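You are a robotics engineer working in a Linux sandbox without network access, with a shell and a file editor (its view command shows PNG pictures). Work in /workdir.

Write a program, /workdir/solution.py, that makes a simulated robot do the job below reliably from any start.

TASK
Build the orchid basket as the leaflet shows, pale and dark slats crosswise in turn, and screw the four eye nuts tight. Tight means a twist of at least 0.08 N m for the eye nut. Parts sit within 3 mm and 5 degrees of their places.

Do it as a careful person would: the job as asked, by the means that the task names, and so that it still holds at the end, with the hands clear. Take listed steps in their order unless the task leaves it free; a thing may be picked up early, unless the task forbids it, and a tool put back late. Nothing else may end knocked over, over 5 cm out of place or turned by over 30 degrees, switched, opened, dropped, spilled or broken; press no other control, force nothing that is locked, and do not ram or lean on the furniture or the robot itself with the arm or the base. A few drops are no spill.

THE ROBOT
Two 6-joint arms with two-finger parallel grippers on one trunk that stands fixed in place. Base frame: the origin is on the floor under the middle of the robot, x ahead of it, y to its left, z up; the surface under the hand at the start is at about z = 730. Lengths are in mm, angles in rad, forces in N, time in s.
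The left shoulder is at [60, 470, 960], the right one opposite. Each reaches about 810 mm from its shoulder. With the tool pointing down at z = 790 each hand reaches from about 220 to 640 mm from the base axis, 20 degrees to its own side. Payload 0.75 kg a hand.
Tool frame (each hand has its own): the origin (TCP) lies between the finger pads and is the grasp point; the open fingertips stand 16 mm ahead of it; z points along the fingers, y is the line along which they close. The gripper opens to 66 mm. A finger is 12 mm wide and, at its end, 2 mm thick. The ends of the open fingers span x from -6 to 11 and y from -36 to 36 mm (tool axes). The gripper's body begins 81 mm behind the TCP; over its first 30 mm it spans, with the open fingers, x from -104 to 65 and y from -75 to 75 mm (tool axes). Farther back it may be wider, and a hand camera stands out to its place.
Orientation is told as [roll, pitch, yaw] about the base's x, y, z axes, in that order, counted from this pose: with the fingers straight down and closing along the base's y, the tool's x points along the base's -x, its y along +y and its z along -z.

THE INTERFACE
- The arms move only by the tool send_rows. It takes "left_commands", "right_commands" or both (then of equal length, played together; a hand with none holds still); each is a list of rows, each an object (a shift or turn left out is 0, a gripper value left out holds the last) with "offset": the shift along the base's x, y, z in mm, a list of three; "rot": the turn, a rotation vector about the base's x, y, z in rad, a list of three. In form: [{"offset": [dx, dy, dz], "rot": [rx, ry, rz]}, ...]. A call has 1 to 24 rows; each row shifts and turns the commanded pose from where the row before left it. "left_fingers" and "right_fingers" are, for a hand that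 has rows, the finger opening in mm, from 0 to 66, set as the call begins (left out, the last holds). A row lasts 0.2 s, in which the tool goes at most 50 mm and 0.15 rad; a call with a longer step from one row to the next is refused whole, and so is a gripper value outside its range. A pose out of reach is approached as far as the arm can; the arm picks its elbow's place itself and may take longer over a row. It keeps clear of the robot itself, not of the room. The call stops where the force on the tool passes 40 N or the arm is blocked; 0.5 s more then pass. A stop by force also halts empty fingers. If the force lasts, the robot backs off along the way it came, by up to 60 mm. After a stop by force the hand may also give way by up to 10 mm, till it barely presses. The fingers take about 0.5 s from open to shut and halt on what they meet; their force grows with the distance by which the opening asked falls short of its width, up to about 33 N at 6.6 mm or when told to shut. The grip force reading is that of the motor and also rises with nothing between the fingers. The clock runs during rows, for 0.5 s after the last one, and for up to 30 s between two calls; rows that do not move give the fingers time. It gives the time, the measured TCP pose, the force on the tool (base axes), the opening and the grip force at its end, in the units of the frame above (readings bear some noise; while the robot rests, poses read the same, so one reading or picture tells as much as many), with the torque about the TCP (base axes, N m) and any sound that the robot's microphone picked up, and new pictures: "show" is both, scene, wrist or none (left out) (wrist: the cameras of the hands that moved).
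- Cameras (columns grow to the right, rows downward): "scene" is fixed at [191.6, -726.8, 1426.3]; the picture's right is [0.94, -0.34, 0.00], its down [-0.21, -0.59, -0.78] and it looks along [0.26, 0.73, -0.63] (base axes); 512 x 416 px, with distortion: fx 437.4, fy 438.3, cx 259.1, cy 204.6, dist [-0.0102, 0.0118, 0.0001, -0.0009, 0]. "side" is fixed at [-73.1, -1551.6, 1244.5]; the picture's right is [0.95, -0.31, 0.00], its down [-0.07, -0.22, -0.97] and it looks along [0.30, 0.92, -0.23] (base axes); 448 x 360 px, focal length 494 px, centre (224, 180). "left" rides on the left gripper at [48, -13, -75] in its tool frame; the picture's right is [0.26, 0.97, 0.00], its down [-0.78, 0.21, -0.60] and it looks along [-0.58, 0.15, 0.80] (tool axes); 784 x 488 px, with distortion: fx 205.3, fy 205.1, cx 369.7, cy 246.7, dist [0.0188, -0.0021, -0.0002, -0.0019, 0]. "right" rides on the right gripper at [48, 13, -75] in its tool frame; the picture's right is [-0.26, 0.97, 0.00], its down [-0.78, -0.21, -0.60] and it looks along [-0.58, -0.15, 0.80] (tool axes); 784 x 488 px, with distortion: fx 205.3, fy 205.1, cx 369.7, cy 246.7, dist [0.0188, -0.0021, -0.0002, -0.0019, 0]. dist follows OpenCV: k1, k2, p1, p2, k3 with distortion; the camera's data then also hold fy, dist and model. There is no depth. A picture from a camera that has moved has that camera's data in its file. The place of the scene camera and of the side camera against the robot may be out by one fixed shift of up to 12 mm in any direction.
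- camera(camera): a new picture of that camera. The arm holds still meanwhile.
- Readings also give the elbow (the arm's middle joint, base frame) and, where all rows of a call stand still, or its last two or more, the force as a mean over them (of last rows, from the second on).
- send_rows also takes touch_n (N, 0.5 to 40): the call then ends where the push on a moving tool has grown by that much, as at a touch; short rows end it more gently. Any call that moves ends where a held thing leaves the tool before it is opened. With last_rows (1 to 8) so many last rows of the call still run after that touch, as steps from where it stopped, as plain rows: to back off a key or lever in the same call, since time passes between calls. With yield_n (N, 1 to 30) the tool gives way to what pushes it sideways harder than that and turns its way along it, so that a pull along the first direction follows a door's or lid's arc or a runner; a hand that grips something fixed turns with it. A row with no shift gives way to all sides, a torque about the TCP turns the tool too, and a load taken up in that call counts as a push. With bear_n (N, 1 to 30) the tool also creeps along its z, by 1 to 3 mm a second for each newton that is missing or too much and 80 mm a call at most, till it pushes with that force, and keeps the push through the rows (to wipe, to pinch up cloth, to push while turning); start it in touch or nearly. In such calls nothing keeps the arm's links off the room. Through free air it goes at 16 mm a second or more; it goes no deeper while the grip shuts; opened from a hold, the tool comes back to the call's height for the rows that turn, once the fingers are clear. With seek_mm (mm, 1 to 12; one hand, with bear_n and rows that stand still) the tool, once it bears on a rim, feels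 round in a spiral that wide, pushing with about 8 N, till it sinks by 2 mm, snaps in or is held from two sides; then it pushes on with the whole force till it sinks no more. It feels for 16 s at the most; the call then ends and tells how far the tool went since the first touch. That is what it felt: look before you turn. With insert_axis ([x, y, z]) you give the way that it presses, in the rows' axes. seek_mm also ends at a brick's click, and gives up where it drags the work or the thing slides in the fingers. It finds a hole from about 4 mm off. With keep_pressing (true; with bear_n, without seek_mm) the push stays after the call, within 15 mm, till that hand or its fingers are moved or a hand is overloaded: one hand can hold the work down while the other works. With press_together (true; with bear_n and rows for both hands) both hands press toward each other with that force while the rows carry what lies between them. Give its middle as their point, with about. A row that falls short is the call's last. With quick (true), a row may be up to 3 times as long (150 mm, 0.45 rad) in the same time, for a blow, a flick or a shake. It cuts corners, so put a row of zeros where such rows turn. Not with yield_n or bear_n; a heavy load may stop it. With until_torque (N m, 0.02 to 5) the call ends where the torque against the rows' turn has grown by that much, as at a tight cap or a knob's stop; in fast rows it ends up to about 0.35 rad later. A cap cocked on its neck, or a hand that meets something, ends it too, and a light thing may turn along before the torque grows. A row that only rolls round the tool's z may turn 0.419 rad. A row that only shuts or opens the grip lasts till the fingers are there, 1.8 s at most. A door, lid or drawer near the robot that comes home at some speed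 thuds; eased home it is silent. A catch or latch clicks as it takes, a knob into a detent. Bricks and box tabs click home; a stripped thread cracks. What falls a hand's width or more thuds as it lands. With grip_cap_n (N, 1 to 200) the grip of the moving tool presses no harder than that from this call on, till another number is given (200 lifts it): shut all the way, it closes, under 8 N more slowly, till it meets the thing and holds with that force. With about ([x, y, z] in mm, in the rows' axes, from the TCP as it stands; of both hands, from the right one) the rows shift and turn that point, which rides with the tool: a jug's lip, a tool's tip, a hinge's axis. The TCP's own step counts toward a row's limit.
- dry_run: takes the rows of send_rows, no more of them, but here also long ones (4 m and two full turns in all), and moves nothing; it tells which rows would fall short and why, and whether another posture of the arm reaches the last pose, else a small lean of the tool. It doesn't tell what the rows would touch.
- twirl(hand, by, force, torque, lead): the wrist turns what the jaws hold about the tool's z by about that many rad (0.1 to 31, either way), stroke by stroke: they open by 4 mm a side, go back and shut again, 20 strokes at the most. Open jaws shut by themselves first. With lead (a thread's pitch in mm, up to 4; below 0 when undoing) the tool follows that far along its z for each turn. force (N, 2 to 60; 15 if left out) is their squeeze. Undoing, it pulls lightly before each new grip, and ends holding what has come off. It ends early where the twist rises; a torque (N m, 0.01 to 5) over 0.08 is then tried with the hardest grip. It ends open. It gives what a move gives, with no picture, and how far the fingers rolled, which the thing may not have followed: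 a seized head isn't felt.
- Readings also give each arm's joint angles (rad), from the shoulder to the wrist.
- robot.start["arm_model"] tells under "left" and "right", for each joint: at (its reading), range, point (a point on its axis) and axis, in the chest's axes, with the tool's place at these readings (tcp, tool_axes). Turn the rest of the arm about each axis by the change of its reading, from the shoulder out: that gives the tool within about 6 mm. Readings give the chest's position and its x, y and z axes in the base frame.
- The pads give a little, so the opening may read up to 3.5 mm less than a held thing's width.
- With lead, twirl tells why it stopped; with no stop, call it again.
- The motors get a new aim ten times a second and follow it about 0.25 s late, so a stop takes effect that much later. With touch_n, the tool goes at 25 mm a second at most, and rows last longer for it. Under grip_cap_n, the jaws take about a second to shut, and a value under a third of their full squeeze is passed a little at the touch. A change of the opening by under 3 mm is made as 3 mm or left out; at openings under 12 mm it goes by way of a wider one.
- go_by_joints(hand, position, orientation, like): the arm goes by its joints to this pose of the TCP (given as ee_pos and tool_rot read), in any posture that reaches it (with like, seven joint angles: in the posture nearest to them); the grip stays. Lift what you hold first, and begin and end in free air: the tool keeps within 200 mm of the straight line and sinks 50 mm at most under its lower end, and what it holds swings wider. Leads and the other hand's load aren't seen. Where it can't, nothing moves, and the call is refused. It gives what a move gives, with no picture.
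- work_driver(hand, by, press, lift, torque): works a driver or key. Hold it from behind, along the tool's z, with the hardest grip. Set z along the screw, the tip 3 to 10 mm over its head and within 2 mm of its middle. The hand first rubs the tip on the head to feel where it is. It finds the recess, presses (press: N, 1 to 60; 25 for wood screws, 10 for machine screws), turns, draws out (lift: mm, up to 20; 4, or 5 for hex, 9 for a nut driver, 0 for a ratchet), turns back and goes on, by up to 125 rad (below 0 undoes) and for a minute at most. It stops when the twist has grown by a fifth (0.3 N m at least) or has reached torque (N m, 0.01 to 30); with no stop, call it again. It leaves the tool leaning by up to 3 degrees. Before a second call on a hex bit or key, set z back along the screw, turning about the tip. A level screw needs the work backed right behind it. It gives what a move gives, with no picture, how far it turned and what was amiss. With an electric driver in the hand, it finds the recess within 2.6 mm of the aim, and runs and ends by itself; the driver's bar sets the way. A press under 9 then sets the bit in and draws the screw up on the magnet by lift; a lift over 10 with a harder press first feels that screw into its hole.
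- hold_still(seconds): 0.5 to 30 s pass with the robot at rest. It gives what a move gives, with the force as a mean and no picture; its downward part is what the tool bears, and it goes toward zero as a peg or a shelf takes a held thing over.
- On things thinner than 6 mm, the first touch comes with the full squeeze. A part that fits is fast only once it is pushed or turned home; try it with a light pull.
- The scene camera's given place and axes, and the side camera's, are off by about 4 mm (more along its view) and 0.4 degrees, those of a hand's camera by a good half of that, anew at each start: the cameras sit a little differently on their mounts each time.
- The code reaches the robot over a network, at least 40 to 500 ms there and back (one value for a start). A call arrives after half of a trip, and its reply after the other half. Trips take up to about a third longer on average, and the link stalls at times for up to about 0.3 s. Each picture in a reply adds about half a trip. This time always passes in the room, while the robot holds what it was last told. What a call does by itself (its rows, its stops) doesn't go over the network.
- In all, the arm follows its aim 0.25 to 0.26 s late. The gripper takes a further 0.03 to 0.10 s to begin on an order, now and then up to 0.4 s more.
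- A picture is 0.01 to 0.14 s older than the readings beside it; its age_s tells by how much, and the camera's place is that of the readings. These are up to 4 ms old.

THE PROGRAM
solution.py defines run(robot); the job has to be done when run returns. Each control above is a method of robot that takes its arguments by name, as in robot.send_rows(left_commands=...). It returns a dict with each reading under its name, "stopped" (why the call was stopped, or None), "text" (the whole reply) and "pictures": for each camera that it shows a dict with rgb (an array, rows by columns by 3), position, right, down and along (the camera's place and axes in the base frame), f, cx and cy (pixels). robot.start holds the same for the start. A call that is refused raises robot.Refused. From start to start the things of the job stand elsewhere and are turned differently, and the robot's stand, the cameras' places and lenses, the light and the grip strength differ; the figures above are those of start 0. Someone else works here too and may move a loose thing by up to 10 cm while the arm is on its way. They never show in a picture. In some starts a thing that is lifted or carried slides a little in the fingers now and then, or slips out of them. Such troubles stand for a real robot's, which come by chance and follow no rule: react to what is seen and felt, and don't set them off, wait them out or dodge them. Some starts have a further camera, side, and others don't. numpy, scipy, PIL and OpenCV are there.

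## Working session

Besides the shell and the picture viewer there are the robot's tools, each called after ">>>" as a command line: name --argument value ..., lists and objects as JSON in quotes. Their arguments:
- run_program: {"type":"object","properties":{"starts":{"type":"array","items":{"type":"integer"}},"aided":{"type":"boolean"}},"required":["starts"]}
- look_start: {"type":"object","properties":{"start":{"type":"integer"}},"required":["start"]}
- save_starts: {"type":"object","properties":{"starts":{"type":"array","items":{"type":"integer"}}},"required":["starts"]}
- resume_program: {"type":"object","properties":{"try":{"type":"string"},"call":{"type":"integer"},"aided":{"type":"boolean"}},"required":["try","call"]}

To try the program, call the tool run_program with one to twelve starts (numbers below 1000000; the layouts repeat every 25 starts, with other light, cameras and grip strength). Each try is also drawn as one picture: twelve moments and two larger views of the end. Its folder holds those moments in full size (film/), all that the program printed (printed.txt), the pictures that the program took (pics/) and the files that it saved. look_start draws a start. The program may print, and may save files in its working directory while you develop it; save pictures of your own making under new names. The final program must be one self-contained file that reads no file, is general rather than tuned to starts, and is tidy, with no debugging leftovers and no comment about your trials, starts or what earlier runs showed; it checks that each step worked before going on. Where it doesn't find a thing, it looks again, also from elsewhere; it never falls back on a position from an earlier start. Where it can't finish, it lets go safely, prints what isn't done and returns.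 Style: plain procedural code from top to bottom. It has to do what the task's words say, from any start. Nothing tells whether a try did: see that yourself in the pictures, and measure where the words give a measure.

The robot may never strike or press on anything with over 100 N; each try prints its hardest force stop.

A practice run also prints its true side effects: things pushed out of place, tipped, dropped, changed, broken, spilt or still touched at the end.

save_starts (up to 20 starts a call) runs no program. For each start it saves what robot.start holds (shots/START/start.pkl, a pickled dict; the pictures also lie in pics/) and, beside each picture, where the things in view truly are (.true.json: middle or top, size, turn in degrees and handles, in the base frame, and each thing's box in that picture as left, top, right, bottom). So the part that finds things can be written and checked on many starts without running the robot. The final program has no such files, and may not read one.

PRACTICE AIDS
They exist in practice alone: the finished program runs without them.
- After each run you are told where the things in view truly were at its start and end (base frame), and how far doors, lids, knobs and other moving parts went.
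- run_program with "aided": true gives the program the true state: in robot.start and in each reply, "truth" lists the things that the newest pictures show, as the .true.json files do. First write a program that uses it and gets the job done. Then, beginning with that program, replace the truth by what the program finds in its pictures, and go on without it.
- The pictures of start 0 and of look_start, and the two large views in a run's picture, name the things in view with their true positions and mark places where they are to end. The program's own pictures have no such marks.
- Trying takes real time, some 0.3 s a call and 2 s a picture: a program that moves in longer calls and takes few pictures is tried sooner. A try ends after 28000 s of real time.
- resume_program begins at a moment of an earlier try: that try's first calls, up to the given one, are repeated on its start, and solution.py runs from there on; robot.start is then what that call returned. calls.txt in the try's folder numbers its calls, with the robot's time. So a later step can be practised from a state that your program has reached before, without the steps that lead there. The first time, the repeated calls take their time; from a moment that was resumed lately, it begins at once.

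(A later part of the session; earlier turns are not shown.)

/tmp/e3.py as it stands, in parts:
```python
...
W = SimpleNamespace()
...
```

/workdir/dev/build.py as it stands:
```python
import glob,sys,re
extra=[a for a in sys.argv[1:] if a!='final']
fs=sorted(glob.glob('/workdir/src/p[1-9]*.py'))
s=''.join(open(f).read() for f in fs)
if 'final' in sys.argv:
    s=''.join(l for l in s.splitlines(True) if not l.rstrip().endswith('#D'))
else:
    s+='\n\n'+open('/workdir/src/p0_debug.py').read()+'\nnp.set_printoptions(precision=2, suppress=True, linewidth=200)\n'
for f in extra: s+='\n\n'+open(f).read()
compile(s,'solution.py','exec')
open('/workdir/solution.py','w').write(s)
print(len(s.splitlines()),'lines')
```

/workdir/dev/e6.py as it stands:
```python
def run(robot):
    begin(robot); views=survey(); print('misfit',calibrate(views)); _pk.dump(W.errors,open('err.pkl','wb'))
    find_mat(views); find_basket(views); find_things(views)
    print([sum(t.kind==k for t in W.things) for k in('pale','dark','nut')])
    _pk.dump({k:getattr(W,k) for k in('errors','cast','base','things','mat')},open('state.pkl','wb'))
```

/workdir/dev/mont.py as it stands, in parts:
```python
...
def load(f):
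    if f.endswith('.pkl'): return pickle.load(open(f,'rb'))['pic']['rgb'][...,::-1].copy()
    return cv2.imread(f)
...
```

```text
truly, at the start (base frame, mm): basket base middle [490.0, 80.0, 798.0], turned -90.0 degrees; pale slat middle [520.0, 225.0, 746.0], turned 0.0 degrees; pale slat middle [520.0, -153.0, 746.0], turned 0.0 degrees; pale slat middle [520.0, 401.0, 746.0], turned 0.0 degrees; pale slat middle [357.0, 80.0, 746.0], turned -90.0 degrees; dark slat middle [520.0, -65.0, 746.0], turned 0.0 degrees; dark slat middle [520.0, 357.0, 746.0], turned 0.0 degrees; pale slat middle [318.0, -114.0, 746.0], turned 90.0 degrees; pale slat middle [520.0, 445.0, 746.0], turned 0.0 degrees; dark slat middle [313.0, 80.0, 746.0], turned -90.0 degrees; dark slat middle [520.0, 313.0, 746.0], turned 0.0 degrees; pale slat middle [520.0, -241.0, 746.0], turned 0.0 degrees; pale slat middle [520.0, 489.0, 746.0], turned 0.0 degrees; dark slat middle [520.0, 269.0, 746.0], turned 0.0 degrees; dark slat middle [359.0, -323.0, 746.0], turned 1.0 degrees; pale slat middle [561.0, -205.0, 746.0], turned 0.0 degrees
truly, at the end (base frame, mm): basket base middle [490.0, 80.0, 798.0], turned -90.0 degrees; pale slat middle [520.0, 225.0, 746.0], turned 0.0 degrees; pale slat middle [520.0, -153.0, 746.0], turned 0.0 degrees; pale slat middle [520.0, 401.0, 746.0], turned 0.0 degrees; pale slat middle [357.0, 80.0, 746.0], turned -90.0 degrees; dark slat middle [520.0, -65.0, 746.0], turned 0.0 degrees; dark slat middle [520.0, 357.0, 746.0], turned 0.0 degrees; pale slat middle [318.0, -114.0, 746.0], turned 90.0 degrees; pale slat middle [520.0, 445.0, 746.0], turned 0.0 degrees; dark slat middle [313.0, 80.0, 746.0], turned -90.0 degrees; dark slat middle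 [520.0, 313.0, 746.0], turned 0.0 degrees; pale slat middle [520.0, -241.0, 746.0], turned 0.0 degrees; pale slat middle [520.0, 489.0, 746.0], turned 0.0 degrees; dark slat middle [520.0, 269.0, 746.0], turned 0.0 degrees; dark slat middle [359.0, -323.0, 746.0], turned 1.0 degrees; pale slat middle [561.0, -205.0, 746.0], turned 0.0 degrees
18.24  -3.08   9.58   3.56] [3.4 1.6 4. ]
[v007 call 12 t=37]
  go right [ 0.14 -0.46  2.28  0.    1.32  0.14] [ -3. -21.   6.   3.   5.  -3.] [-2.31 -0.46 -9.97 -3.06  3.78  0.45] [ 2.1 -0.8  3. ]
  go left [-0.94  0.3   1.41 -0.09  1.49 -1.03] [-3. 21. -6. -3.  5. -3.] [-5.9  -6.41  8.99  2.47 -4.26 -1.89] [-2.6  0.1  0.1]
[v008 call 14 t=44]
  go left [-0.88  0.53  1.14 -0.    1.32  0.02] [ 3. 21. -6.  3. -5.  3.] [ 2.51  3.15 -6.91 -1.76 -0.2  -2.03] [ 1.8 -0.6  0.6]
[v009 call 15 t=49]
  go left [-0.66  0.38  1.41  0.12  1.07 -0.4 ] [  3. -21.   6.   3.  -5.  -3.] [ -0.23   6.53 -15.87  -3.74   6.99  -2.26] [ 1.7 -2.2  1.7]
[v010 call 16 t=52]
  go left [-0.51  0.14  1.69 -0.1   1.27  1.22] [  3. -21.   6.  -3.   5.   3.] [-2.9  -5.98  0.89  0.08  2.38 -5.37] [-1.3 -0.6  2.1]
[v011 call 18 t=58]
  go left [-0.22  0.22  1.87 -0.34  1.09 -1.35] [ 3. 21.  6. -3. -5. -3.] [-2.88  8.13 -7.87  2.84  2.25 -7.81] [ 1.3 -1.  -1.2]
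[v012 call 20 t=67]
  go left [-0.21  0.19  1.79  0.12  0.93 -0.47] [  3. -21.  -6.   3.  -5.   3.] [ -3.38   3.62 -10.04   3.42   4.64  -1.76] [ 2.  -1.3  1.5]
[v013 call 21 t=72]
  go left [-0.18 -0.22  2.15  0.    1.21 -0.18] [  3. -21.   6.  -3.   5.   3.] [-3.01 -3.95 -7.16  0.81  7.18 -7.29] [ 0.6 -0.8  3.1]
[v014 call 22 t=75]
  go left [-0.14 -0.46  2.28  0.    1.32 -0.14] [  3. -21.   6.  -3.   5.   3.] [-2.15 -6.03 -3.86 -1.29  4.65 -3.83] [-0.1 -0.7  2.4]
cal 2218 1.206154218960948
cal 797 0.29690628533456587
cal 696 0.23426705750863272
cal 3387 0.18007381571245556
misfit 0.18007381571245556
basket [np.float64(0.95), np.float64(0.48), np.float64(0.42), np.float64(0.52)]
pale [ 519.19 -236.36  745.62] 0.3 0.88
pale [516.07 230.03 745.9 ] 0.4 0.86
pale [ 519.49 -280.27  745.71] 0.4 0.92
pale [354.11  83.56 746.06] 90.4 0.84
pale [514.86 406.03 745.98] 0.4 0.97
pale [514.49 449.81 746.02] 0.4 0.91
pale [ 518.68 -148.45  745.92] 0.4 0.95
pale [ 316.51 -110.76  746.05] 90.8 0.88
pale [514.14 493.41 746.02] 0.2 0.8
pale [ 559.82 -200.17  745.58] 0.9 0.92
dark [515.34 317.93 746.04] 0.4 0.91
dark [515.11 361.82 746.09] 0.4 0.92
dark [515.69 273.96 745.81] 0.4 0.92
dark [ 358.99 -319.38  746.03] 1.6 0.89
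dark [310.06  83.32 745.96] 90.4 0.99
dark [518.19 -60.66 745.82] 0.3 0.93
nut [382.75 279.78 749.36] [ 0.54  0.81 -0.24] 0.92 0.3742423
nut [465.   -45.32 749.64] [ 0.02  0.97 -0.23] 0.79 0.3777272
nut [586.35 159.81 748.98] [ 0.72  0.65 -0.24] 0.7 0.3540159
nut [603.39  30.64 749.13] [-0.37 -0.9  -0.24] 0.73 0.406528
[10, 6, 4]

start 8: the program ran to its end; ended at 79 s after 23 calls; force stops 0; side effects: none; picture: runs/014_start8/film.png
truly, at the start (base frame, mm): basket base middle [490.0, 30.0, 798.0], turned -90.0 degrees; pale slat middle [543.0, 157.0, 746.0], turned -172.0 degrees; pale slat middle [520.0, -203.0, 746.0], turned 0.0 degrees; pale slat middle [520.0, 351.0, 746.0], turned 0.0 degrees; pale slat middle [360.0, -28.0, 746.0], turned -84.0 degrees; dark slat middle [520.0, -115.0, 746.0], turned 0.0 degrees; dark slat middle [520.0, 307.0, 746.0], turned 0.0 degrees; pale slat middle [520.0, -159.0, 746.0], turned 0.0 degrees; pale slat middle [520.0, 395.0, 746.0], turned 0.0 degrees; dark slat middle [313.0, 30.0, 746.0], turned -90.0 degrees; dark slat middle [520.0, 263.0, 746.0], turned 0.0 degrees; pale slat middle [520.0, -291.0, 746.0], turned 0.0 degrees; pale slat middle [520.0, 439.0, 746.0], turned 0.0 degrees; dark slat middle [520.0, 219.0, 746.0], turned 0.0 degrees; dark slat middle [520.0, -379.0, 746.0], turned 0.0 degrees; pale slat middle [520.0, -247.0, 746.0], turned 0.0 degrees
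truly, at the end (base frame, mm): basket base middle [490.0, 30.0, 798.0], turned -90.0 degrees; pale slat middle [543.0, 157.0, 746.0], turned -172.0 degrees; pale slat middle [520.0, -203.0, 746.0], turned 0.0 degrees; pale slat middle [520.0, 351.0, 746.0], turned 0.0 degrees; pale slat middle [360.0, -28.0, 746.0], turned -84.0 degrees; dark slat middle [520.0, -115.0, 746.0], turned 0.0 degrees; dark slat middle [520.0, 307.0, 746.0], turned 0.0 degrees; pale slat middle [520.0, -159.0, 746.0], turned 0.0 degrees; pale slat middle [520.0, 395.0, 746.0], turned 0.0 degrees; dark slat middle [313.0, 30.0, 746.0], turned -90.0 degrees; dark slat middle [520.0, 263.0, 746.0], turned 0.0 degrees; pale slat middle [520.0, -291.0, 746.0], turned 0.0 degrees; pale slat middle [520.0, 439.0, 746.0], turned 0.0 degrees; dark slat middle [520.0, 219.0, 746.0], turned 0.0 degrees; dark slat middle [520.0, -379.0, 746.0], turned 0.0 degrees; pale slat middle [520.0, -247.0, 746.0], turned 0.0 degrees
call 12 t=38]
  go right [ 0.14 -0.46  2.28  0.    1.32  0.14] [ -3.   -21.     6.     0.64   5.    -3.  ] [-1.89 -3.26 -0.68  3.63 -6.68  2.16] [1.4 0.5 0.9]
  go left [-0.94  0.3   1.41 -0.09  1.49 -1.03] [-3. 21. -6. -3.  5. -3.] [-0.91  2.17 -4.37  0.77 -0.46  0.83] [ 0.5 -1.1  0.3]
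[v008 call 14 t=46]
  go left [-0.88  0.53  1.14 -0.    1.32  0.02] [ 3. 21. -6.  3. -5.  3.] [-1.96  2.18 -5.38  2.3   0.15 -2.52] [ 0.3 -1.3  0.6]
[v009 call 15 t=50]
  go left [-0.66  0.38  1.41  0.12  1.07 -0.4 ] [  3. -21.   6.   3.  -5.  -3.] [-1.86 -2.02 -1.07  0.97 -3.02 -1.91] [ 0.2 -1.2  1.6]
[v010 call 16 t=53]
  go left [-0.51  0.14  1.69 -0.1   1.27  1.22] [  3. -21.   6.  -3.   5.   3.] [-4.21 -3.71 -0.92  2.73  0.81 -5.42] [-0.6 -1.   1.7]
[v011 call 18 t=60]
  go left [-0.22  0.22  1.87 -0.34  1.09 -1.35] [ 3. 21.  6. -3. -5. -3.] [-1.38  7.06 -7.31 -1.7   2.51  0.34] [ 1.3 -1.2 -0.7]
[v012 call 20 t=69]
  go left [-0.21  0.19  1.79  0.12  0.93 -0.47] [  3.   -20.96  -6.     3.    -5.     3.  ] [ -4.06  -0.54 -12.1    1.43   5.74  -2.55] [ 2.4 -2.   3.9]
[v013 call 21 t=74]
  go left [-0.18 -0.22  2.15  0.    1.21 -0.18] [  3. -21.   6.  -3.   5.   3.] [ -4.8    4.71 -16.7    2.49  10.4   -3.66] [ 2.8 -1.4  3.4]
[v014 call 22 t=77]
  go left [-0.14 -0.46  2.28  0.    1.32 -0.14] [  3. -21.   6.  -3.   5.   3.] [ -6.6   -3.65 -12.45   1.07   9.17  -6.85] [ 1.3 -1.4  4.4]
cal 2129 1.2239734613579918
cal 692 0.3101802099935701
cal 483 0.27662712675054824
cal 2709 0.1913341742508975
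misfit 0.1913341742508975
basket [np.float64(0.95), np.float64(0.52), np.float64(0.41), np.float64(0.5)]
pale [ 520.02 -295.59  745.43] -0.2 0.96
pale [ 520.06 -251.69  745.65] -0.3 0.79
pale [ 519.69 -339.72  745.63] -0.2 0.89
pale [ 520.45 -207.54  745.27] -0.3 0.92
pale [522.26 347.71 746.55] -0.3 0.89
pale [522.32 392.05 746.31] -0.2 0.93
pale [ 520.59 -163.37  745.81] -0.3 0.82
pale [522.41 436.27 746.26] -0.1 0.87
pale [360.92 -31.56 746.02] 95.6 0.85
pale [544.83 153.23 746.2 ] 8.1 0.97
dark [522.15 259.54 746.3 ] -0.2 0.97
dark [522.34 303.6  746.26] -0.2 0.82
dark [314.    26.73 745.86] 89.8 0.99
dark [ 519.77 -383.81  745.47] -0.1 0.96
dark [521.9  215.41 746.39] -0.2 0.99
dark [ 520.7  -119.38  745.84] -0.4 0.9
nut [ 317.64 -284.5   749.39] [-0.6  -0.77 -0.23] 0.9 0.3933863
nut [309.94 172.31 749.35] [ 0.94  0.25 -0.24] 0.85 0.39238164
nut [ 319.5  -175.79  749.27] [ 0.96 -0.14 -0.23] 0.87 0.4014604
nut [389.34 205.19 749.28] [ 0.72  0.66 -0.23] 0.89 0.38011566
[10, 6, 4]

start 10: the program ran to its end; ended at 76 s after 23 calls; force stops 0; side effects: none; picture: runs/014_start10/film.png
truly, at the start (base frame, mm): basket base middle [481.0, 35.0, 798.0], turned -89.0 degrees; pale slat middle [520.0, 175.0, 746.0], turned 0.0 degrees; pale slat middle [520.0, -203.0, 746.0], turned 0.0 degrees; pale slat middle [520.0, 351.0, 746.0], turned 0.0 degrees; pale slat middle [357.0, 30.0, 746.0], turned -90.0 degrees; dark slat middle [520.0, -115.0, 746.0], turned 0.0 degrees; dark slat middle [520.0, 307.0, 746.0], turned 0.0 degrees; pale slat middle [535.0, -158.0, 746.0], turned 171.0 degrees; pale slat middle [520.0, 395.0, 746.0], turned 0.0 degrees; dark slat middle [313.0, 30.0, 746.0], turned -90.0 degrees; dark slat middle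 [428.0, 265.0, 746.0], turned -177.0 degrees; pale slat middle [520.0, -291.0, 746.0], turned 0.0 degrees; pale slat middle [520.0, 439.0, 746.0], turned 0.0 degrees; dark slat middle [520.0, 219.0, 746.0], turned 0.0 degrees; dark slat middle [455.0, -378.0, 746.0], turned -6.0 degrees; pale slat middle [520.0, -247.0, 746.0], turned 0.0 degrees
truly, at the end (base frame, mm): basket base middle [481.0, 35.0, 798.0], turned -89.0 degrees; pale slat middle [520.0, 175.0, 746.0], turned 0.0 degrees; pale slat middle [520.0, -203.0, 746.0], turned 0.0 degrees; pale slat middle [520.0, 351.0, 746.0], turned 0.0 degrees; pale slat middle [357.0, 30.0, 746.0], turned -90.0 degrees; dark slat middle [520.0, -115.0, 746.0], turned 0.0 degrees; dark slat middle [520.0, 307.0, 746.0], turned 0.0 degrees; pale slat middle [535.0, -158.0, 746.0], turned 171.0 degrees; pale slat middle [520.0, 395.0, 746.0], turned 0.0 degrees; dark slat middle [313.0, 30.0, 746.0], turned -90.0 degrees; dark slat middle [428.0, 265.0, 746.0], turned -177.0 degrees; pale slat middle [520.0, -291.0, 746.0], turned 0.0 degrees; pale slat middle [520.0, 439.0, 746.0], turned 0.0 degrees; dark slat middle [520.0, 219.0, 746.0], turned 0.0 degrees; dark slat middle [455.0, -378.0, 746.0], turned -6.0 degrees; pale slat middle [520.0, -247.0, 746.0], turned 0.0 degrees
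] [1.  0.2 1.5]
[v007 call 12 t=37]
  go right [ 0.14 -0.46  2.28  0.    1.32  0.14] [ -3.   -21.     6.    -1.82   5.    -3.  ] [ 4.73 -6.55 -1.03 -1.78 -4.29  2.18] [0.9 0.8 1.7]
  go left [-0.94  0.3   1.41 -0.09  1.49 -1.03] [-3. 21. -6. -3.  5. -3.] [ 0.24  4.33 -4.82  2.88  3.36 -1.04] [ 0.9 -0.1 -0.5]
[v008 call 14 t=44]
  go left [-0.88  0.53  1.14 -0.    1.32  0.02] [ 3. 21. -6.  3. -5.  3.] [ 0.62  2.73 -8.27  4.91  5.43  0.39] [1.5 0.2 1.1]
[v009 call 15 t=48]
  go left [-0.66  0.38  1.41  0.12  1.07 -0.4 ] [  3. -21.   6.   3.  -5.  -3.] [ -1.46   2.57 -13.87   0.     9.31   1.7 ] [ 1.  -1.6  3. ]
[v010 call 16 t=52]
  go left [-0.51  0.14  1.69 -0.1   1.27  1.22] [  3. -21.   6.  -3.   5.   3.] [-0.6  -8.97  2.82 -1.47 -4.1  -0.76] [-0.3 -0.4  2.8]
[v011 call 18 t=58]
  go left [-0.22  0.22  1.87 -0.34  1.09 -1.35] [ 3. 21.  6. -3. -5. -3.] [-2.56  7.49 -4.26  1.65 -3.41 -6.08] [ 1.3 -0.9 -1.9]
[v012 call 20 t=67]
  go left [-0.21  0.19  1.79  0.12  0.93 -0.47] [  3. -21.  -6.   3.  -5.   3.] [-3.7  -3.41 -9.85 -1.51  5.19  1.52] [ 1.8 -2.2  4.4]
[v013 call 21 t=72]
  go left [-0.18 -0.22  2.15  0.    1.21 -0.18] [  3. -21.   6.  -3.   5.   3.] [ -6.65  -8.08  -6.3    4.35   3.97 -12.16] [ 0.9 -1.2  4. ]
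[v014 call 22 t=74]
  go left [-0.14 -0.46  2.28  0.    1.32 -0.14] [  3. -21.   6.  -3.   5.   3.] [-4.5  -5.58 -3.49 -2.    1.7  -6.  ] [ 0.3 -1.4  2.2]
cal 2204 1.2401564575657176
cal 679 0.3047527792926715
cal 617 0.2606718786521093
cal 2795 0.1690404263787979
misfit 0.1690404263787979
basket [np.float64(0.97), np.float64(0.51), np.float64(0.51), np.float64(0.52)]
pale [517.67 350.21 745.88] -0.1 0.86
pale [ 516.56 -292.02  746.23] -0.1 0.97
pale [517.85 394.17 745.78] -0.2 0.95
pale [354.1   29.57 746.02] 89.9 0.84
pale [ 516.56 -336.02  746.29] -0.1 0.89
pale [517.42 174.33 745.85] -0.1 0.8
pale [517.97 438.01 745.77] -0.2 0.9
pale [ 516.63 -247.98  746.19] -0.1 0.85
pale [ 516.7  -203.93  746.17] -0.1 0.91
pale [ 532.05 -158.91  746.14] 171.4 0.97
dark [517.49 306.07 745.81] -0.1 0.86
dark [310.09  29.5  745.82] 89.9 0.99
dark [517.43 218.33 745.74] -0.1 1.0
dark [425.62 264.43 745.86] 3.3 0.98
dark [ 451.45 -379.25  745.91] 174.2 0.97
dark [ 516.91 -115.96  745.98] -0.2 0.93
nut [ 303.38 -260.1   749.28] [ 0.39 -0.89 -0.23] 0.89 0.39273873
nut [338.74 228.77 749.23] [-0.15 -0.96 -0.22] 0.85 0.40307677
nut [366.53 400.74 749.16] [-0.51  0.82 -0.24] 0.77 0.3951249
nut [376.79 162.2  749.22] [-0.95 -0.22 -0.23] 0.86 0.41073924
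[10, 6, 4]

start 11: the program ran to its end; ended at 74 s after 23 calls; force stops 0; side effects: none; picture: runs/014_start11/film.png
truly, at the start (base frame, mm): basket base middle [490.0, 80.0, 798.0], turned -90.0 degrees; pale slat middle [520.0, 225.0, 746.0], turned 0.0 degrees; pale slat middle [520.0, -153.0, 746.0], turned 0.0 degrees; pale slat middle [520.0, 401.0, 746.0], turned 0.0 degrees; pale slat middle [361.0, 36.0, 746.0], turned -86.0 degrees; dark slat middle [520.0, -65.0, 746.0], turned 0.0 degrees; dark slat middle [520.0, 357.0, 746.0], turned 0.0 degrees; pale slat middle [520.0, -109.0, 746.0], turned 0.0 degrees; pale slat middle [520.0, 445.0, 746.0], turned 0.0 degrees; dark slat middle [297.0, 141.0, 746.0], turned 104.0 degrees; dark slat middle [520.0, 313.0, 746.0], turned 0.0 degrees; pale slat middle [520.0, -241.0, 746.0], turned 0.0 degrees; pale slat middle [520.0, 489.0, 746.0], turned 0.0 degrees; dark slat middle [544.0, 266.0, 746.0], turned -3.0 degrees; dark slat middle [520.0, -329.0, 746.0], turned 0.0 degrees; pale slat middle [496.0, -203.0, 746.0], turned -1.0 degrees
truly, at the end (base frame, mm): basket base middle [490.0, 80.0, 798.0], turned -90.0 degrees; pale slat middle [520.0, 225.0, 746.0], turned 0.0 degrees; pale slat middle [520.0, -153.0, 746.0], turned 0.0 degrees; pale slat middle [520.0, 401.0, 746.0], turned 0.0 degrees; pale slat middle [361.0, 36.0, 746.0], turned -86.0 degrees; dark slat middle [520.0, -65.0, 746.0], turned 0.0 degrees; dark slat middle [520.0, 357.0, 746.0], turned 0.0 degrees; pale slat middle [520.0, -109.0, 746.0], turned 0.0 degrees; pale slat middle [520.0, 445.0, 746.0], turned 0.0 degrees; dark slat middle [297.0, 141.0, 746.0], turned 104.0 degrees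; dark slat middle [520.0, 313.0, 746.0], turned 0.0 degrees; pale slat middle [520.0, -241.0, 746.0], turned 0.0 degrees; pale slat middle [520.0, 489.0, 746.0], turned 0.0 degrees; dark slat middle [544.0, 266.0, 746.0], turned -3.0 degrees; dark slat middle [520.0, -329.0, 746.0], turned 0.0 degrees; pale slat middle [496.0, -203.0, 746.0], turned -1.0 degrees
ll 12 t=36]
  go right [ 0.14 -0.46  2.28  0.    1.32  0.14] [ -3.   -21.     6.    -0.24   5.    -3.  ] [ 1.93 -2.01 -5.39  1.01  0.19  1.68] [1.3 0.8 2. ]
  go left [-0.94  0.3   1.41 -0.09  1.49 -1.03] [-3. 21. -6. -3.  5. -3.] [-1.64  1.04 -2.49 -0.63  2.33  4.26] [-0.6 -0.6  0.3]
[v008 call 14 t=43]
  go left [-0.88  0.53  1.14 -0.    1.32  0.02] [ 3. 21. -6.  3. -5.  3.] [-0.58  2.05 -9.32 -0.18  2.26  0.44] [ 0.8 -1.5  1.9]
[v009 call 15 t=47]
  go left [-0.66  0.38  1.41  0.12  1.07 -0.4 ] [  3. -21.   6.   3.  -5.  -3.] [-2.01 -0.93 -4.21  3.23  2.09 -0.05] [ 0.3 -0.8  1.9]
[v010 call 16 t=50]
  go left [-0.51  0.14  1.69 -0.1   1.27  1.22] [  3. -21.   6.  -3.   5.   3.] [ -3.66  -4.46  -2.32   3.05   2.37 -12.13] [-0.4 -0.8  2.4]
[v011 call 18 t=57]
  go left [-0.22  0.22  1.87 -0.34  1.09 -1.35] [ 3. 21.  6. -3. -5. -3.] [-2.54  3.61 -6.55  2.52  1.62 -4.45] [ 1.3 -0.9  0.2]
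[v012 call 20 t=65]
  go left [-0.21  0.19  1.79  0.12  0.93 -0.47] [  3.   -18.96  -6.     3.    -5.     3.  ] [-2.56 -2.26 -2.42  3.18 -4.   -7.77] [ 1.5 -1.   2. ]
[v013 call 21 t=70]
  go left [-0.18 -0.22  2.15  0.    1.21 -0.18] [  3. -21.   6.  -3.   5.   3.] [-1.44 -7.33  0.78 -0.12 -3.64 -3.39] [ 0.4 -0.5  1.8]
[v014 call 22 t=72]
  go left [-0.14 -0.46  2.28  0.    1.32 -0.14] [  3.   -21.     6.    -2.88   5.     3.  ] [-3.93  0.59 -5.25  0.46  1.69 -6.04] [ 1.  -0.9  1.4]
cal 2127 1.266250240262226
cal 634 0.2710214456609349
cal 639 0.2733206909688815
cal 2663 0.18234037534422043
misfit 0.18234037534422043
basket [np.float64(0.97), np.float64(0.49), np.float64(0.51), np.float64(0.53)]
pale [526.48 221.57 745.79] -0.2 0.86
pale [ 523.64 -289.09  746.08] -0.3 0.97
pale [ 524.02 -245.19  746.02] -0.2 0.84
pale [366.55  32.87 745.92] 93.6 0.86
pale [527.65 441.71 745.78] -0.3 0.92
pale [527.47 397.64 745.76] -0.3 0.97
pale [ 524.61 -157.27  746.07] -0.3 0.87
pale [ 524.98 -113.28  745.84] -0.4 0.91
pale [ 500.34 -207.24  745.86] 179.0 0.88
pale [527.87 485.84 745.85] -0.2 0.92
dark [526.66 309.45 745.81] -0.2 0.91
dark [550.7  262.48 745.69] 176.3 0.98
dark [526.95 353.39 745.85] -0.3 0.91
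dark [ 523.43 -333.07  746.07] -0.3 0.99
dark [303.04 138.44 745.8 ] 103.9 0.96
dark [525.22 -69.19 745.67] -0.4 0.99
nut [ 339.5  -154.26  749.26] [ 0.92  0.33 -0.23] 0.69 0.4231056
nut [372.1  215.03 749.26] [-0.92 -0.31 -0.23] 0.89 0.4126136
nut [ 372.46 -111.21  749.5 ] [-0.63  0.74 -0.23] 0.75 0.41212744
nut [394.92 370.21 749.07] [ 0.52 -0.83 -0.22] 0.75 0.390268
[10, 6, 4]

start 12: the program ran to its end; ended at 74 s after 23 calls; force stops 0; side effects: none; picture: runs/014_start12/film.png
truly, at the start (base frame, mm): basket base middle [490.0, 130.0, 798.0], turned -90.0 degrees; pale slat middle [458.0, 265.0, 746.0], turned -8.0 degrees; pale slat middle [389.0, -248.0, 746.0], turned 93.0 degrees; pale slat middle [520.0, 451.0, 746.0], turned 0.0 degrees; pale slat middle [357.0, 130.0, 746.0], turned -90.0 degrees; dark slat middle [520.0, -15.0, 746.0], turned 0.0 degrees; dark slat middle [520.0, 407.0, 746.0], turned 0.0 degrees; pale slat middle [520.0, -59.0, 746.0], turned 0.0 degrees; pale slat middle [520.0, 495.0, 746.0], turned 0.0 degrees; dark slat middle [313.0, 130.0, 746.0], turned -90.0 degrees; dark slat middle [520.0, 363.0, 746.0], turned 0.0 degrees; pale slat middle [520.0, -191.0, 746.0], turned 0.0 degrees; pale slat middle [520.0, 539.0, 746.0], turned 0.0 degrees; dark slat middle [520.0, 319.0, 746.0], turned 0.0 degrees; dark slat middle [520.0, -279.0, 746.0], turned 0.0 degrees; pale slat middle [520.0, -147.0, 746.0], turned 0.0 degrees
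truly, at the end (base frame, mm): basket base middle [490.0, 130.0, 798.0], turned -90.0 degrees; pale slat middle [458.0, 265.0, 746.0], turned -8.0 degrees; pale slat middle [389.0, -248.0, 746.0], turned 93.0 degrees; pale slat middle [520.0, 451.0, 746.0], turned 0.0 degrees; pale slat middle [357.0, 130.0, 746.0], turned -90.0 degrees; dark slat middle [520.0, -15.0, 746.0], turned 0.0 degrees; dark slat middle [520.0, 407.0, 746.0], turned 0.0 degrees; pale slat middle [520.0, -59.0, 746.0], turned 0.0 degrees; pale slat middle [520.0, 495.0, 746.0], turned 0.0 degrees; dark slat middle [313.0, 130.0, 746.0], turned -90.0 degrees; dark slat middle [520.0, 363.0, 746.0], turned 0.0 degrees; pale slat middle [520.0, -191.0, 746.0], turned 0.0 degrees; pale slat middle [520.0, 539.0, 746.0], turned 0.0 degrees; dark slat middle [520.0, 319.0, 746.0], turned 0.0 degrees; dark slat middle [520.0, -279.0, 746.0], turned 0.0 degrees; pale slat middle [520.0, -147.0, 746.0], turned 0.0 degrees
.4 -0.9  2.5]
[v007 call 12 t=36]
  go right [ 0.14 -0.46  2.28  0.    1.32  0.14] [ -3. -21.   6.   3.   5.  -3.] [-2.49 -3.96 -3.97 -1.13  0.01 -4.21] [ 1.1 -0.6  2. ]
  go left [-0.94  0.3   1.41 -0.09  1.49 -1.03] [-3. 21. -6. -3.  5. -3.] [-4.64  1.21 -2.74  0.55  4.39 -2.81] [-1.7 -0.9  0.3]
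[v008 call 14 t=43]
  go left [-0.88  0.53  1.14 -0.    1.32  0.02] [ 3. 21. -6.  3. -5.  3.] [ -1.94   3.39 -11.77   2.46   5.33  -3.53] [ 0.6 -1.6  1.9]
[v009 call 15 t=47]
  go left [-0.66  0.38  1.41  0.12  1.07 -0.4 ] [  3. -21.   6.   3.  -5.  -3.] [ -3.37   5.01 -14.71   1.46  10.41  -2.88] [ 0.6 -2.2  2. ]
[v010 call 16 t=50]
  go left [-0.51  0.14  1.69 -0.1   1.27  1.22] [  3. -21.   6.  -3.   5.   3.] [-2.6  -0.15 -5.46  2.4   5.57 -8.78] [-0.  -0.7  1.6]
[v011 call 18 t=57]
  go left [-0.22  0.22  1.87 -0.34  1.09 -1.35] [ 3. 21.  6. -3. -5. -3.] [ -0.85   7.62 -12.73  -1.34   5.22  -7.44] [ 2.6 -1.3  0.5]
[v012 call 20 t=65]
  go left [-0.21  0.19  1.79  0.12  0.93 -0.47] [  3. -21.  -6.   3.  -5.   3.] [-2.13 -0.57 -1.92  3.46 -1.63 -4.85] [ 0.9 -0.6  1. ]
[v013 call 21 t=70]
  go left [-0.18 -0.22  2.15  0.    1.21 -0.18] [  3. -21.   6.  -3.   5.   3.] [ -5.56   2.48 -10.61   0.61   5.18  -7.77] [ 1.9 -1.8  2.3]
[v014 call 22 t=72]
  go left [-0.14 -0.46  2.28  0.    1.32 -0.14] [  3. -21.   6.  -3.   5.   3.] [-8.77 -4.99 -2.18 -0.65 -2.02 -8.6 ] [ 0.6 -2.1  1.7]
cal 1988 1.2483731159645628
cal 572 0.3396260894527289
cal 518 0.2942183711115349
cal 2707 0.21368742754969536
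misfit 0.21368742754969536
basket [np.float64(0.98), np.float64(0.55), np.float64(0.52), np.float64(0.54)]
pale [ 524.03 -193.59  746.57] -0.2 0.87
pale [ 523.94 -237.62  746.35] -0.4 0.8
pale [464.51 261.48 746.05] 172.0 0.97
pale [ 524.41 -149.85  746.2 ] -0.3 0.92
pale [524.92 -61.95 746.08] -0.4 0.93
pale [527.32 491.03 745.96] -0.3 0.85
pale [363.07 127.3  746.04] 89.7 0.8
pale [527.16 447.11 745.86] -0.3 0.91
pale [ 392.96 -249.84  745.96] 92.9 0.9
pale [527.41 534.93 746.05] -0.1 0.86
dark [ 523.71 -281.66  746.19] -0.3 0.99
dark [526.92 359.13 745.65] -0.3 0.94
dark [526.67 315.09 745.96] -0.2 0.91
dark [527.08 402.69 745.86] -0.4 0.96
dark [319.29 127.6  745.79] 89.7 0.99
dark [525.18 -18.18 745.94] -0.3 0.98
nut [341.28  -9.25 749.25] [-0.87  0.43 -0.23] 0.89 0.39089736
nut [ 333.83 -115.73  749.23] [ 0.51 -0.83 -0.23] 0.88 0.39918587
nut [604.5   85.19 749.07] [ 0.5  -0.83 -0.25] 0.71 0.4270916
nut [625.1  263.83 749.32] [-0.78  0.58 -0.24] 0.87 0.42746842
[10, 6, 4]

start 13: the program ran to its end; ended at 80 s after 23 calls; force stops 0; side effects: none; picture: runs/014_start13/film.png
truly, at the start (base frame, mm): basket base middle [490.0, 30.0, 798.0], turned -90.0 degrees; pale slat middle [462.0, 169.0, 746.0], turned 10.0 degrees; pale slat middle [520.0, -203.0, 746.0], turned 0.0 degrees; pale slat middle [520.0, 351.0, 746.0], turned 0.0 degrees; pale slat middle [376.0, 31.0, 746.0], turned 90.0 degrees; dark slat middle [520.0, -115.0, 746.0], turned 0.0 degrees; dark slat middle [520.0, 307.0, 746.0], turned 0.0 degrees; pale slat middle [520.0, -159.0, 746.0], turned 0.0 degrees; pale slat middle [520.0, 395.0, 746.0], turned 0.0 degrees; dark slat middle [313.0, 30.0, 746.0], turned -90.0 degrees; dark slat middle [520.0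, 263.0, 746.0], turned 0.0 degrees; pale slat middle [520.0, -291.0, 746.0], turned 0.0 degrees; pale slat middle [520.0, 439.0, 746.0], turned 0.0 degrees; dark slat middle [520.0, 219.0, 746.0], turned 0.0 degrees; dark slat middle [520.0, -379.0, 746.0], turned 0.0 degrees; pale slat middle [520.0, -247.0, 746.0], turned 0.0 degrees
truly, at the end (base frame, mm): basket base middle [490.0, 30.0, 798.0], turned -90.0 degrees; pale slat middle [462.0, 169.0, 746.0], turned 10.0 degrees; pale slat middle [520.0, -203.0, 746.0], turned 0.0 degrees; pale slat middle [520.0, 351.0, 746.0], turned 0.0 degrees; pale slat middle [376.0, 31.0, 746.0], turned 90.0 degrees; dark slat middle [520.0, -115.0, 746.0], turned 0.0 degrees; dark slat middle [520.0, 307.0, 746.0], turned 0.0 degrees; pale slat middle [520.0, -159.0, 746.0], turned 0.0 degrees; pale slat middle [520.0, 395.0, 746.0], turned 0.0 degrees; dark slat middle [313.0, 30.0, 746.0], turned -90.0 degrees; dark slat middle [520.0, 263.0, 746.0], turned 0.0 degrees; pale slat middle [520.0, -291.0, 746.0], turned 0.0 degrees; pale slat middle [520.0, 439.0, 746.0], turned 0.0 degrees; dark slat middle [520.0, 219.0, 746.0], turned 0.0 degrees; dark slat middle [520.0, -379.0, 746.0], turned 0.0 degrees; pale slat middle [520.0, -247.0, 746.0], turned 0.0 degrees
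1.4 -0.3  1.6]
[v007 call 12 t=39]
  go right [ 0.14 -0.46  2.28  0.    1.32  0.14] [ -3.   -21.     6.     2.26   5.    -3.  ] [ 3.89 -2.9  -7.51  1.27  5.16  8.58] [0.8 1.2 2.8]
  go left [-0.94  0.3   1.41 -0.09  1.49 -1.03] [-3. 21. -6. -3.  5. -3.] [-1.35  5.51 -4.1  -2.18 -3.05  4.94] [ 0.2 -2.  -1.2]
[v008 call 14 t=47]
  go left [-0.88  0.53  1.14 -0.    1.32  0.02] [ 3. 21. -6.  3. -5.  3.] [-1.56  3.43 -8.62  3.39  0.12 -3.38] [ 1.1 -1.6  1. ]
[v009 call 15 t=51]
  go left [-0.66  0.38  1.41  0.12  1.07 -0.4 ] [  3. -21.   6.   3.  -5.  -3.] [-0.61 -0.43 -7.04  2.43  4.16 -3.81] [ 0.9 -0.5  2.5]
[v010 call 16 t=55]
  go left [-0.51  0.14  1.69 -0.1   1.27  1.22] [  3. -21.   6.  -3.   5.   3.] [-3.61  1.59 -8.44  2.41  4.01 -4.93] [ 0.8 -1.6  1.8]
[v011 call 18 t=62]
  go left [-0.22  0.22  1.87 -0.34  1.09 -1.35] [ 3. 21.  6. -3. -5. -3.] [-3.61  7.5  -6.88  0.06  0.15 -7.12] [ 1.3 -1.7 -1.1]
[v012 call 20 t=70]
  go left [-0.21  0.19  1.79  0.12  0.93 -0.47] [  3. -21.  -6.   3.  -5.   3.] [-1.24 -0.12 -6.89 -1.63 -1.29 -0.5 ] [ 2.2 -1.3  2.3]
[v013 call 21 t=75]
  go left [-0.18 -0.22  2.15  0.    1.21 -0.18] [  3. -21.   6.  -3.   5.   3.] [ -7.78  -3.85   2.35   3.56  -4.98 -14.05] [-0.  -1.5  0.4]
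[v014 call 22 t=78]
  go left [-0.14 -0.46  2.28  0.    1.32 -0.14] [  3. -21.   6.  -3.   5.   3.] [-15.81  -5.24   2.13   3.72  -6.43 -21.77] [ 0.2 -2.7  0.5]
cal 2102 1.1724238245514136
cal 700 0.27103077334977055
cal 710 0.27069156388947413
cal 3049 0.19154397667241382
misfit 0.19154397667241382
basket [np.float64(0.97), np.float64(0.54), np.float64(0.55), np.float64(0.53)]
pale [ 525.58 -293.06  746.1 ] -0.1 0.99
pale [527.32 349.72 746.04] -0.2 0.84
pale [ 525.44 -337.12  746.12] -0.2 0.89
pale [ 525.68 -249.11  746.03] -0.1 0.8
pale [382.54  29.52 745.93] 90.2 0.88
pale [527.6  393.72 745.96] -0.1 0.98
pale [ 525.81 -205.2   746.19] -0.1 0.9
pale [468.96 167.62 745.94] 9.7 0.94
pale [527.71 437.69 745.96] -0.2 0.9
pale [ 526.09 -161.18  746.  ] -0.2 0.83
dark [527.1 261.7 745.9] -0.1 0.99
dark [527.13 305.6  746.05] -0.1 0.87
dark [527.05 217.61 745.84] -0.1 1.0
dark [ 525.38 -381.22  745.94] -0.1 0.98
dark [319.33  28.44 745.93] 89.9 0.99
dark [ 526.22 -117.07  745.81] -0.2 0.99
nut [ 324.33 -302.53  749.33] [-0.09 -0.97 -0.23] 0.91 0.3822011
nut [ 333.28 -140.17  749.35] [-0.02 -0.97 -0.23] 0.88 0.4149969
nut [378.73 275.17 749.37] [-0.26 -0.94 -0.22] 0.87 0.3995841
nut [396.48 421.58 749.4 ] [-0.19  0.95 -0.24] 0.74 0.4108578
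[10, 6, 4]

start 14: the program ran to its end; ended at 78 s after 23 calls; force stops 0; side effects: none; picture: runs/014_start14/film.png
truly, at the start (base frame, mm): basket base middle [440.0, 80.0, 798.0], turned -90.0 degrees; pale slat middle [414.0, 213.0, 746.0], turned -178.0 degrees; pale slat middle [470.0, -153.0, 746.0], turned 0.0 degrees; pale slat middle [470.0, 401.0, 746.0], turned 0.0 degrees; pale slat middle [307.0, 80.0, 746.0], turned -90.0 degrees; dark slat middle [470.0, -65.0, 746.0], turned 0.0 degrees; dark slat middle [470.0, 357.0, 746.0], turned 0.0 degrees; pale slat middle [470.0, -109.0, 746.0], turned 0.0 degrees; pale slat middle [470.0, 445.0, 746.0], turned 0.0 degrees; dark slat middle [263.0, 80.0, 746.0], turned -90.0 degrees; dark slat middle [470.0, 313.0, 746.0], turned 0.0 degrees; pale slat middle [470.0, -241.0, 746.0], turned 0.0 degrees; pale slat middle [470.0, 489.0, 746.0], turned 0.0 degrees; dark slat middle [496.0, 262.0, 746.0], turned 176.0 degrees; dark slat middle [470.0, -329.0, 746.0], turned 0.0 degrees; pale slat middle [470.0, -197.0, 746.0], turned 0.0 degrees
truly, at the end (base frame, mm): basket base middle [440.0, 80.0, 798.0], turned -90.0 degrees; pale slat middle [414.0, 213.0, 746.0], turned -178.0 degrees; pale slat middle [470.0, -153.0, 746.0], turned 0.0 degrees; pale slat middle [470.0, 401.0, 746.0], turned 0.0 degrees; pale slat middle [307.0, 80.0, 746.0], turned -90.0 degrees; dark slat middle [470.0, -65.0, 746.0], turned 0.0 degrees; dark slat middle [470.0, 357.0, 746.0], turned 0.0 degrees; pale slat middle [470.0, -109.0, 746.0], turned 0.0 degrees; pale slat middle [470.0, 445.0, 746.0], turned 0.0 degrees; dark slat middle [263.0, 80.0, 746.0], turned -90.0 degrees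; dark slat middle [470.0, 313.0, 746.0], turned 0.0 degrees; pale slat middle [470.0, -241.0, 746.0], turned 0.0 degrees; pale slat middle [470.0, 489.0, 746.0], turned 0.0 degrees; dark slat middle [496.0, 262.0, 746.0], turned 176.0 degrees; dark slat middle [470.0, -329.0, 746.0], turned 0.0 degrees; pale slat middle [470.0, -197.0, 746.0], turned 0.0 degrees
 7.41  -5.18] [ 1.9 -0.5  2.2]
[v007 call 12 t=38]
  go right [ 0.14 -0.46  2.28  0.    1.32  0.14] [ -3.  -21.    6.    0.9   5.   -3. ] [-0.94  0.88 -6.49  2.64  2.23 -3.6 ] [1.3 0.5 1.7]
  go left [-0.94  0.3   1.41 -0.09  1.49 -1.03] [-3. 21. -6. -3.  5. -3.] [-2.09  1.14 -0.15  1.66 -2.1  -1.14] [-0.2 -0.7 -0.5]
[v008 call 14 t=45]
  go left [-0.88  0.53  1.14 -0.    1.32  0.02] [ 3. 21. -6.  3. -5.  3.] [-1.42  1.11 -4.48  2.99 -0.68 -7.09] [ 0.6 -1.   0.9]
[v009 call 15 t=49]
  go left [-0.66  0.38  1.41  0.12  1.07 -0.4 ] [  3. -21.   6.   3.  -5.  -3.] [-1.75 -1.56 -4.71  0.28  1.05 -1.14] [ 0.3 -1.3  2.4]
[v010 call 16 t=53]
  go left [-0.51  0.14  1.69 -0.1   1.27  1.22] [  3. -21.   6.  -3.   5.   3.] [-2.53 -5.   -0.62 -0.79 -0.56 -4.8 ] [-0.4 -1.1  2.2]
[v011 call 18 t=60]
  go left [-0.22  0.22  1.87 -0.34  1.09 -1.35] [ 3. 21.  6. -3. -5. -3.] [-3.29  7.69 -7.16  0.95  3.84 -5.33] [ 0.7 -1.4 -1.1]
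[v012 call 20 t=68]
  go left [-0.21  0.19  1.79  0.12  0.93 -0.47] [  3. -21.  -6.   3.  -5.   3.] [-4.25 -2.91 -6.59  5.89  6.6  -8.59] [ 0.8 -1.   3.2]
[v013 call 21 t=73]
  go left [-0.18 -0.22  2.15  0.    1.21 -0.18] [  3. -21.   6.  -3.   5.   3.] [-0.66 -7.98 -1.07 -0.78 -3.3  -2.37] [ 0.9 -0.5  2.5]
[v014 call 22 t=76]
  go left [-0.14 -0.46  2.28  0.    1.32 -0.14] [  3.   -21.     6.    -2.22   5.     3.  ] [ -4.7  -13.28   4.87  -1.95  -6.03  -6.18] [-0.6 -1.3  1.4]
cal 2113 1.2440902486832939
cal 653 0.24440456957159878
cal 566 0.24296635671292327
cal 2651 0.17350112258989148
misfit 0.17350112258989148
basket [np.float64(0.95), np.float64(0.48), np.float64(0.52), np.float64(0.53)]
pale [ 466.23 -283.02  746.13] 0.0 0.98
pale [302.52  81.31 746.06] 90.1 0.8
pale [ 466.07 -195.18  746.09] 0.1 0.87
pale [ 466.19 -239.18  746.09] 0.1 0.75
pale [ 465.88 -151.33  746.07] 0.1 0.87
pale [409.3  214.68 746.16] 2.1 0.84
pale [ 465.8  -107.24  746.07] 0.1 0.86
pale [464.64 447.07 745.98] 0.1 0.91
pale [464.81 403.1  746.01] 0.2 0.95
pale [464.66 490.99 745.91] 0.1 0.86
dark [ 466.3  -327.35  746.03] 0.1 0.89
dark [258.48  81.3  745.91] 90.1 0.94
dark [491.06 263.99 746.12] 176.1 0.99
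dark [465.15 314.84 746.12] 0.1 0.88
dark [465.16 359.01 745.96] 0.2 0.9
dark [465.72 -63.44 745.89] 0.1 0.95
nut [241.66 -69.58 749.56] [ 0.11  0.97 -0.23] 0.9 0.39075616
nut [292.76 224.23 749.12] [-0.97 -0.05 -0.22] 0.9 0.391613
nut [296.11 373.35 749.09] [ 0.19  0.95 -0.25] 0.56 0.37756318
nut [304.79 445.73 749.03] [ 0.72 -0.65 -0.23] 0.6 0.36350352
[10, 6, 4]
```

```bash
cd /workdir; cat > src/p0_debug.py <<'EOF'
import pickle as _pk, time as _time, builtins as _bi
_log = []


def print(*a):
    if not hasattr(W, 'robot'):
        return None if getattr(W, 'quiet', 0) else _bi.print(*a)
    if not _log:
        _log.append(open('log.txt', 'w'))
    _bi.print(*a, file=_log[0], flush=True)
    if isinstance(a[0], str) and a[0].startswith(('Not done', 'Done')):
        _bi.print(*a)


def keep(hand, tag=''):
    W.shots += 1
    picture = dict(W.reply['pictures'][hand])
    picture['rgb'] = cv2.imencode('.png', np.ascontiguousarray(picture['rgb']))[1]
    _pk.dump(dict(h=hand, pic=picture, st={k: v for k, v in W.reply.items() if k not in ('pictures', 'text')},
                  errors=W.errors, call=W.calls, state={k: v for k, v in vars(W).items() if k not in ('robot', 'reply', 'errors', 'quiet', 'cloud')}), open('v%03d.pkl' % W.shots, 'wb'))
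    print('[v%03d call %d t=%.0f cpu=%.0f]' % (W.shots, W.calls, W.reply['time_s'], _time.process_time()))
EOF
python3 dev/build.py dev/e6.py; python3 - <<'EOF'
import pickle
d=pickle.load(open('/workdir/shots/9/start.pkl','rb'))
print(d['arm_model']['left']['range'],d['arm_model']['right']['range'])
EOF
```

```text
791 lines
[[-3.05433, 3.05433], [-1.81514, 1.22173], [0.0, 0.0], [0.03491, 3.10669], [-3.05433, 3.05433], [-1.8326, 2.19911], [-3.05433, 3.05433]] [[-3.05433, 3.05433], [-1.81514, 1.22173], [0.0, 0.0], [0.03491, 3.10669], [-3.05433, 3.05433], [-1.8326, 2.19911], [-3.05433, 3.05433]]
```

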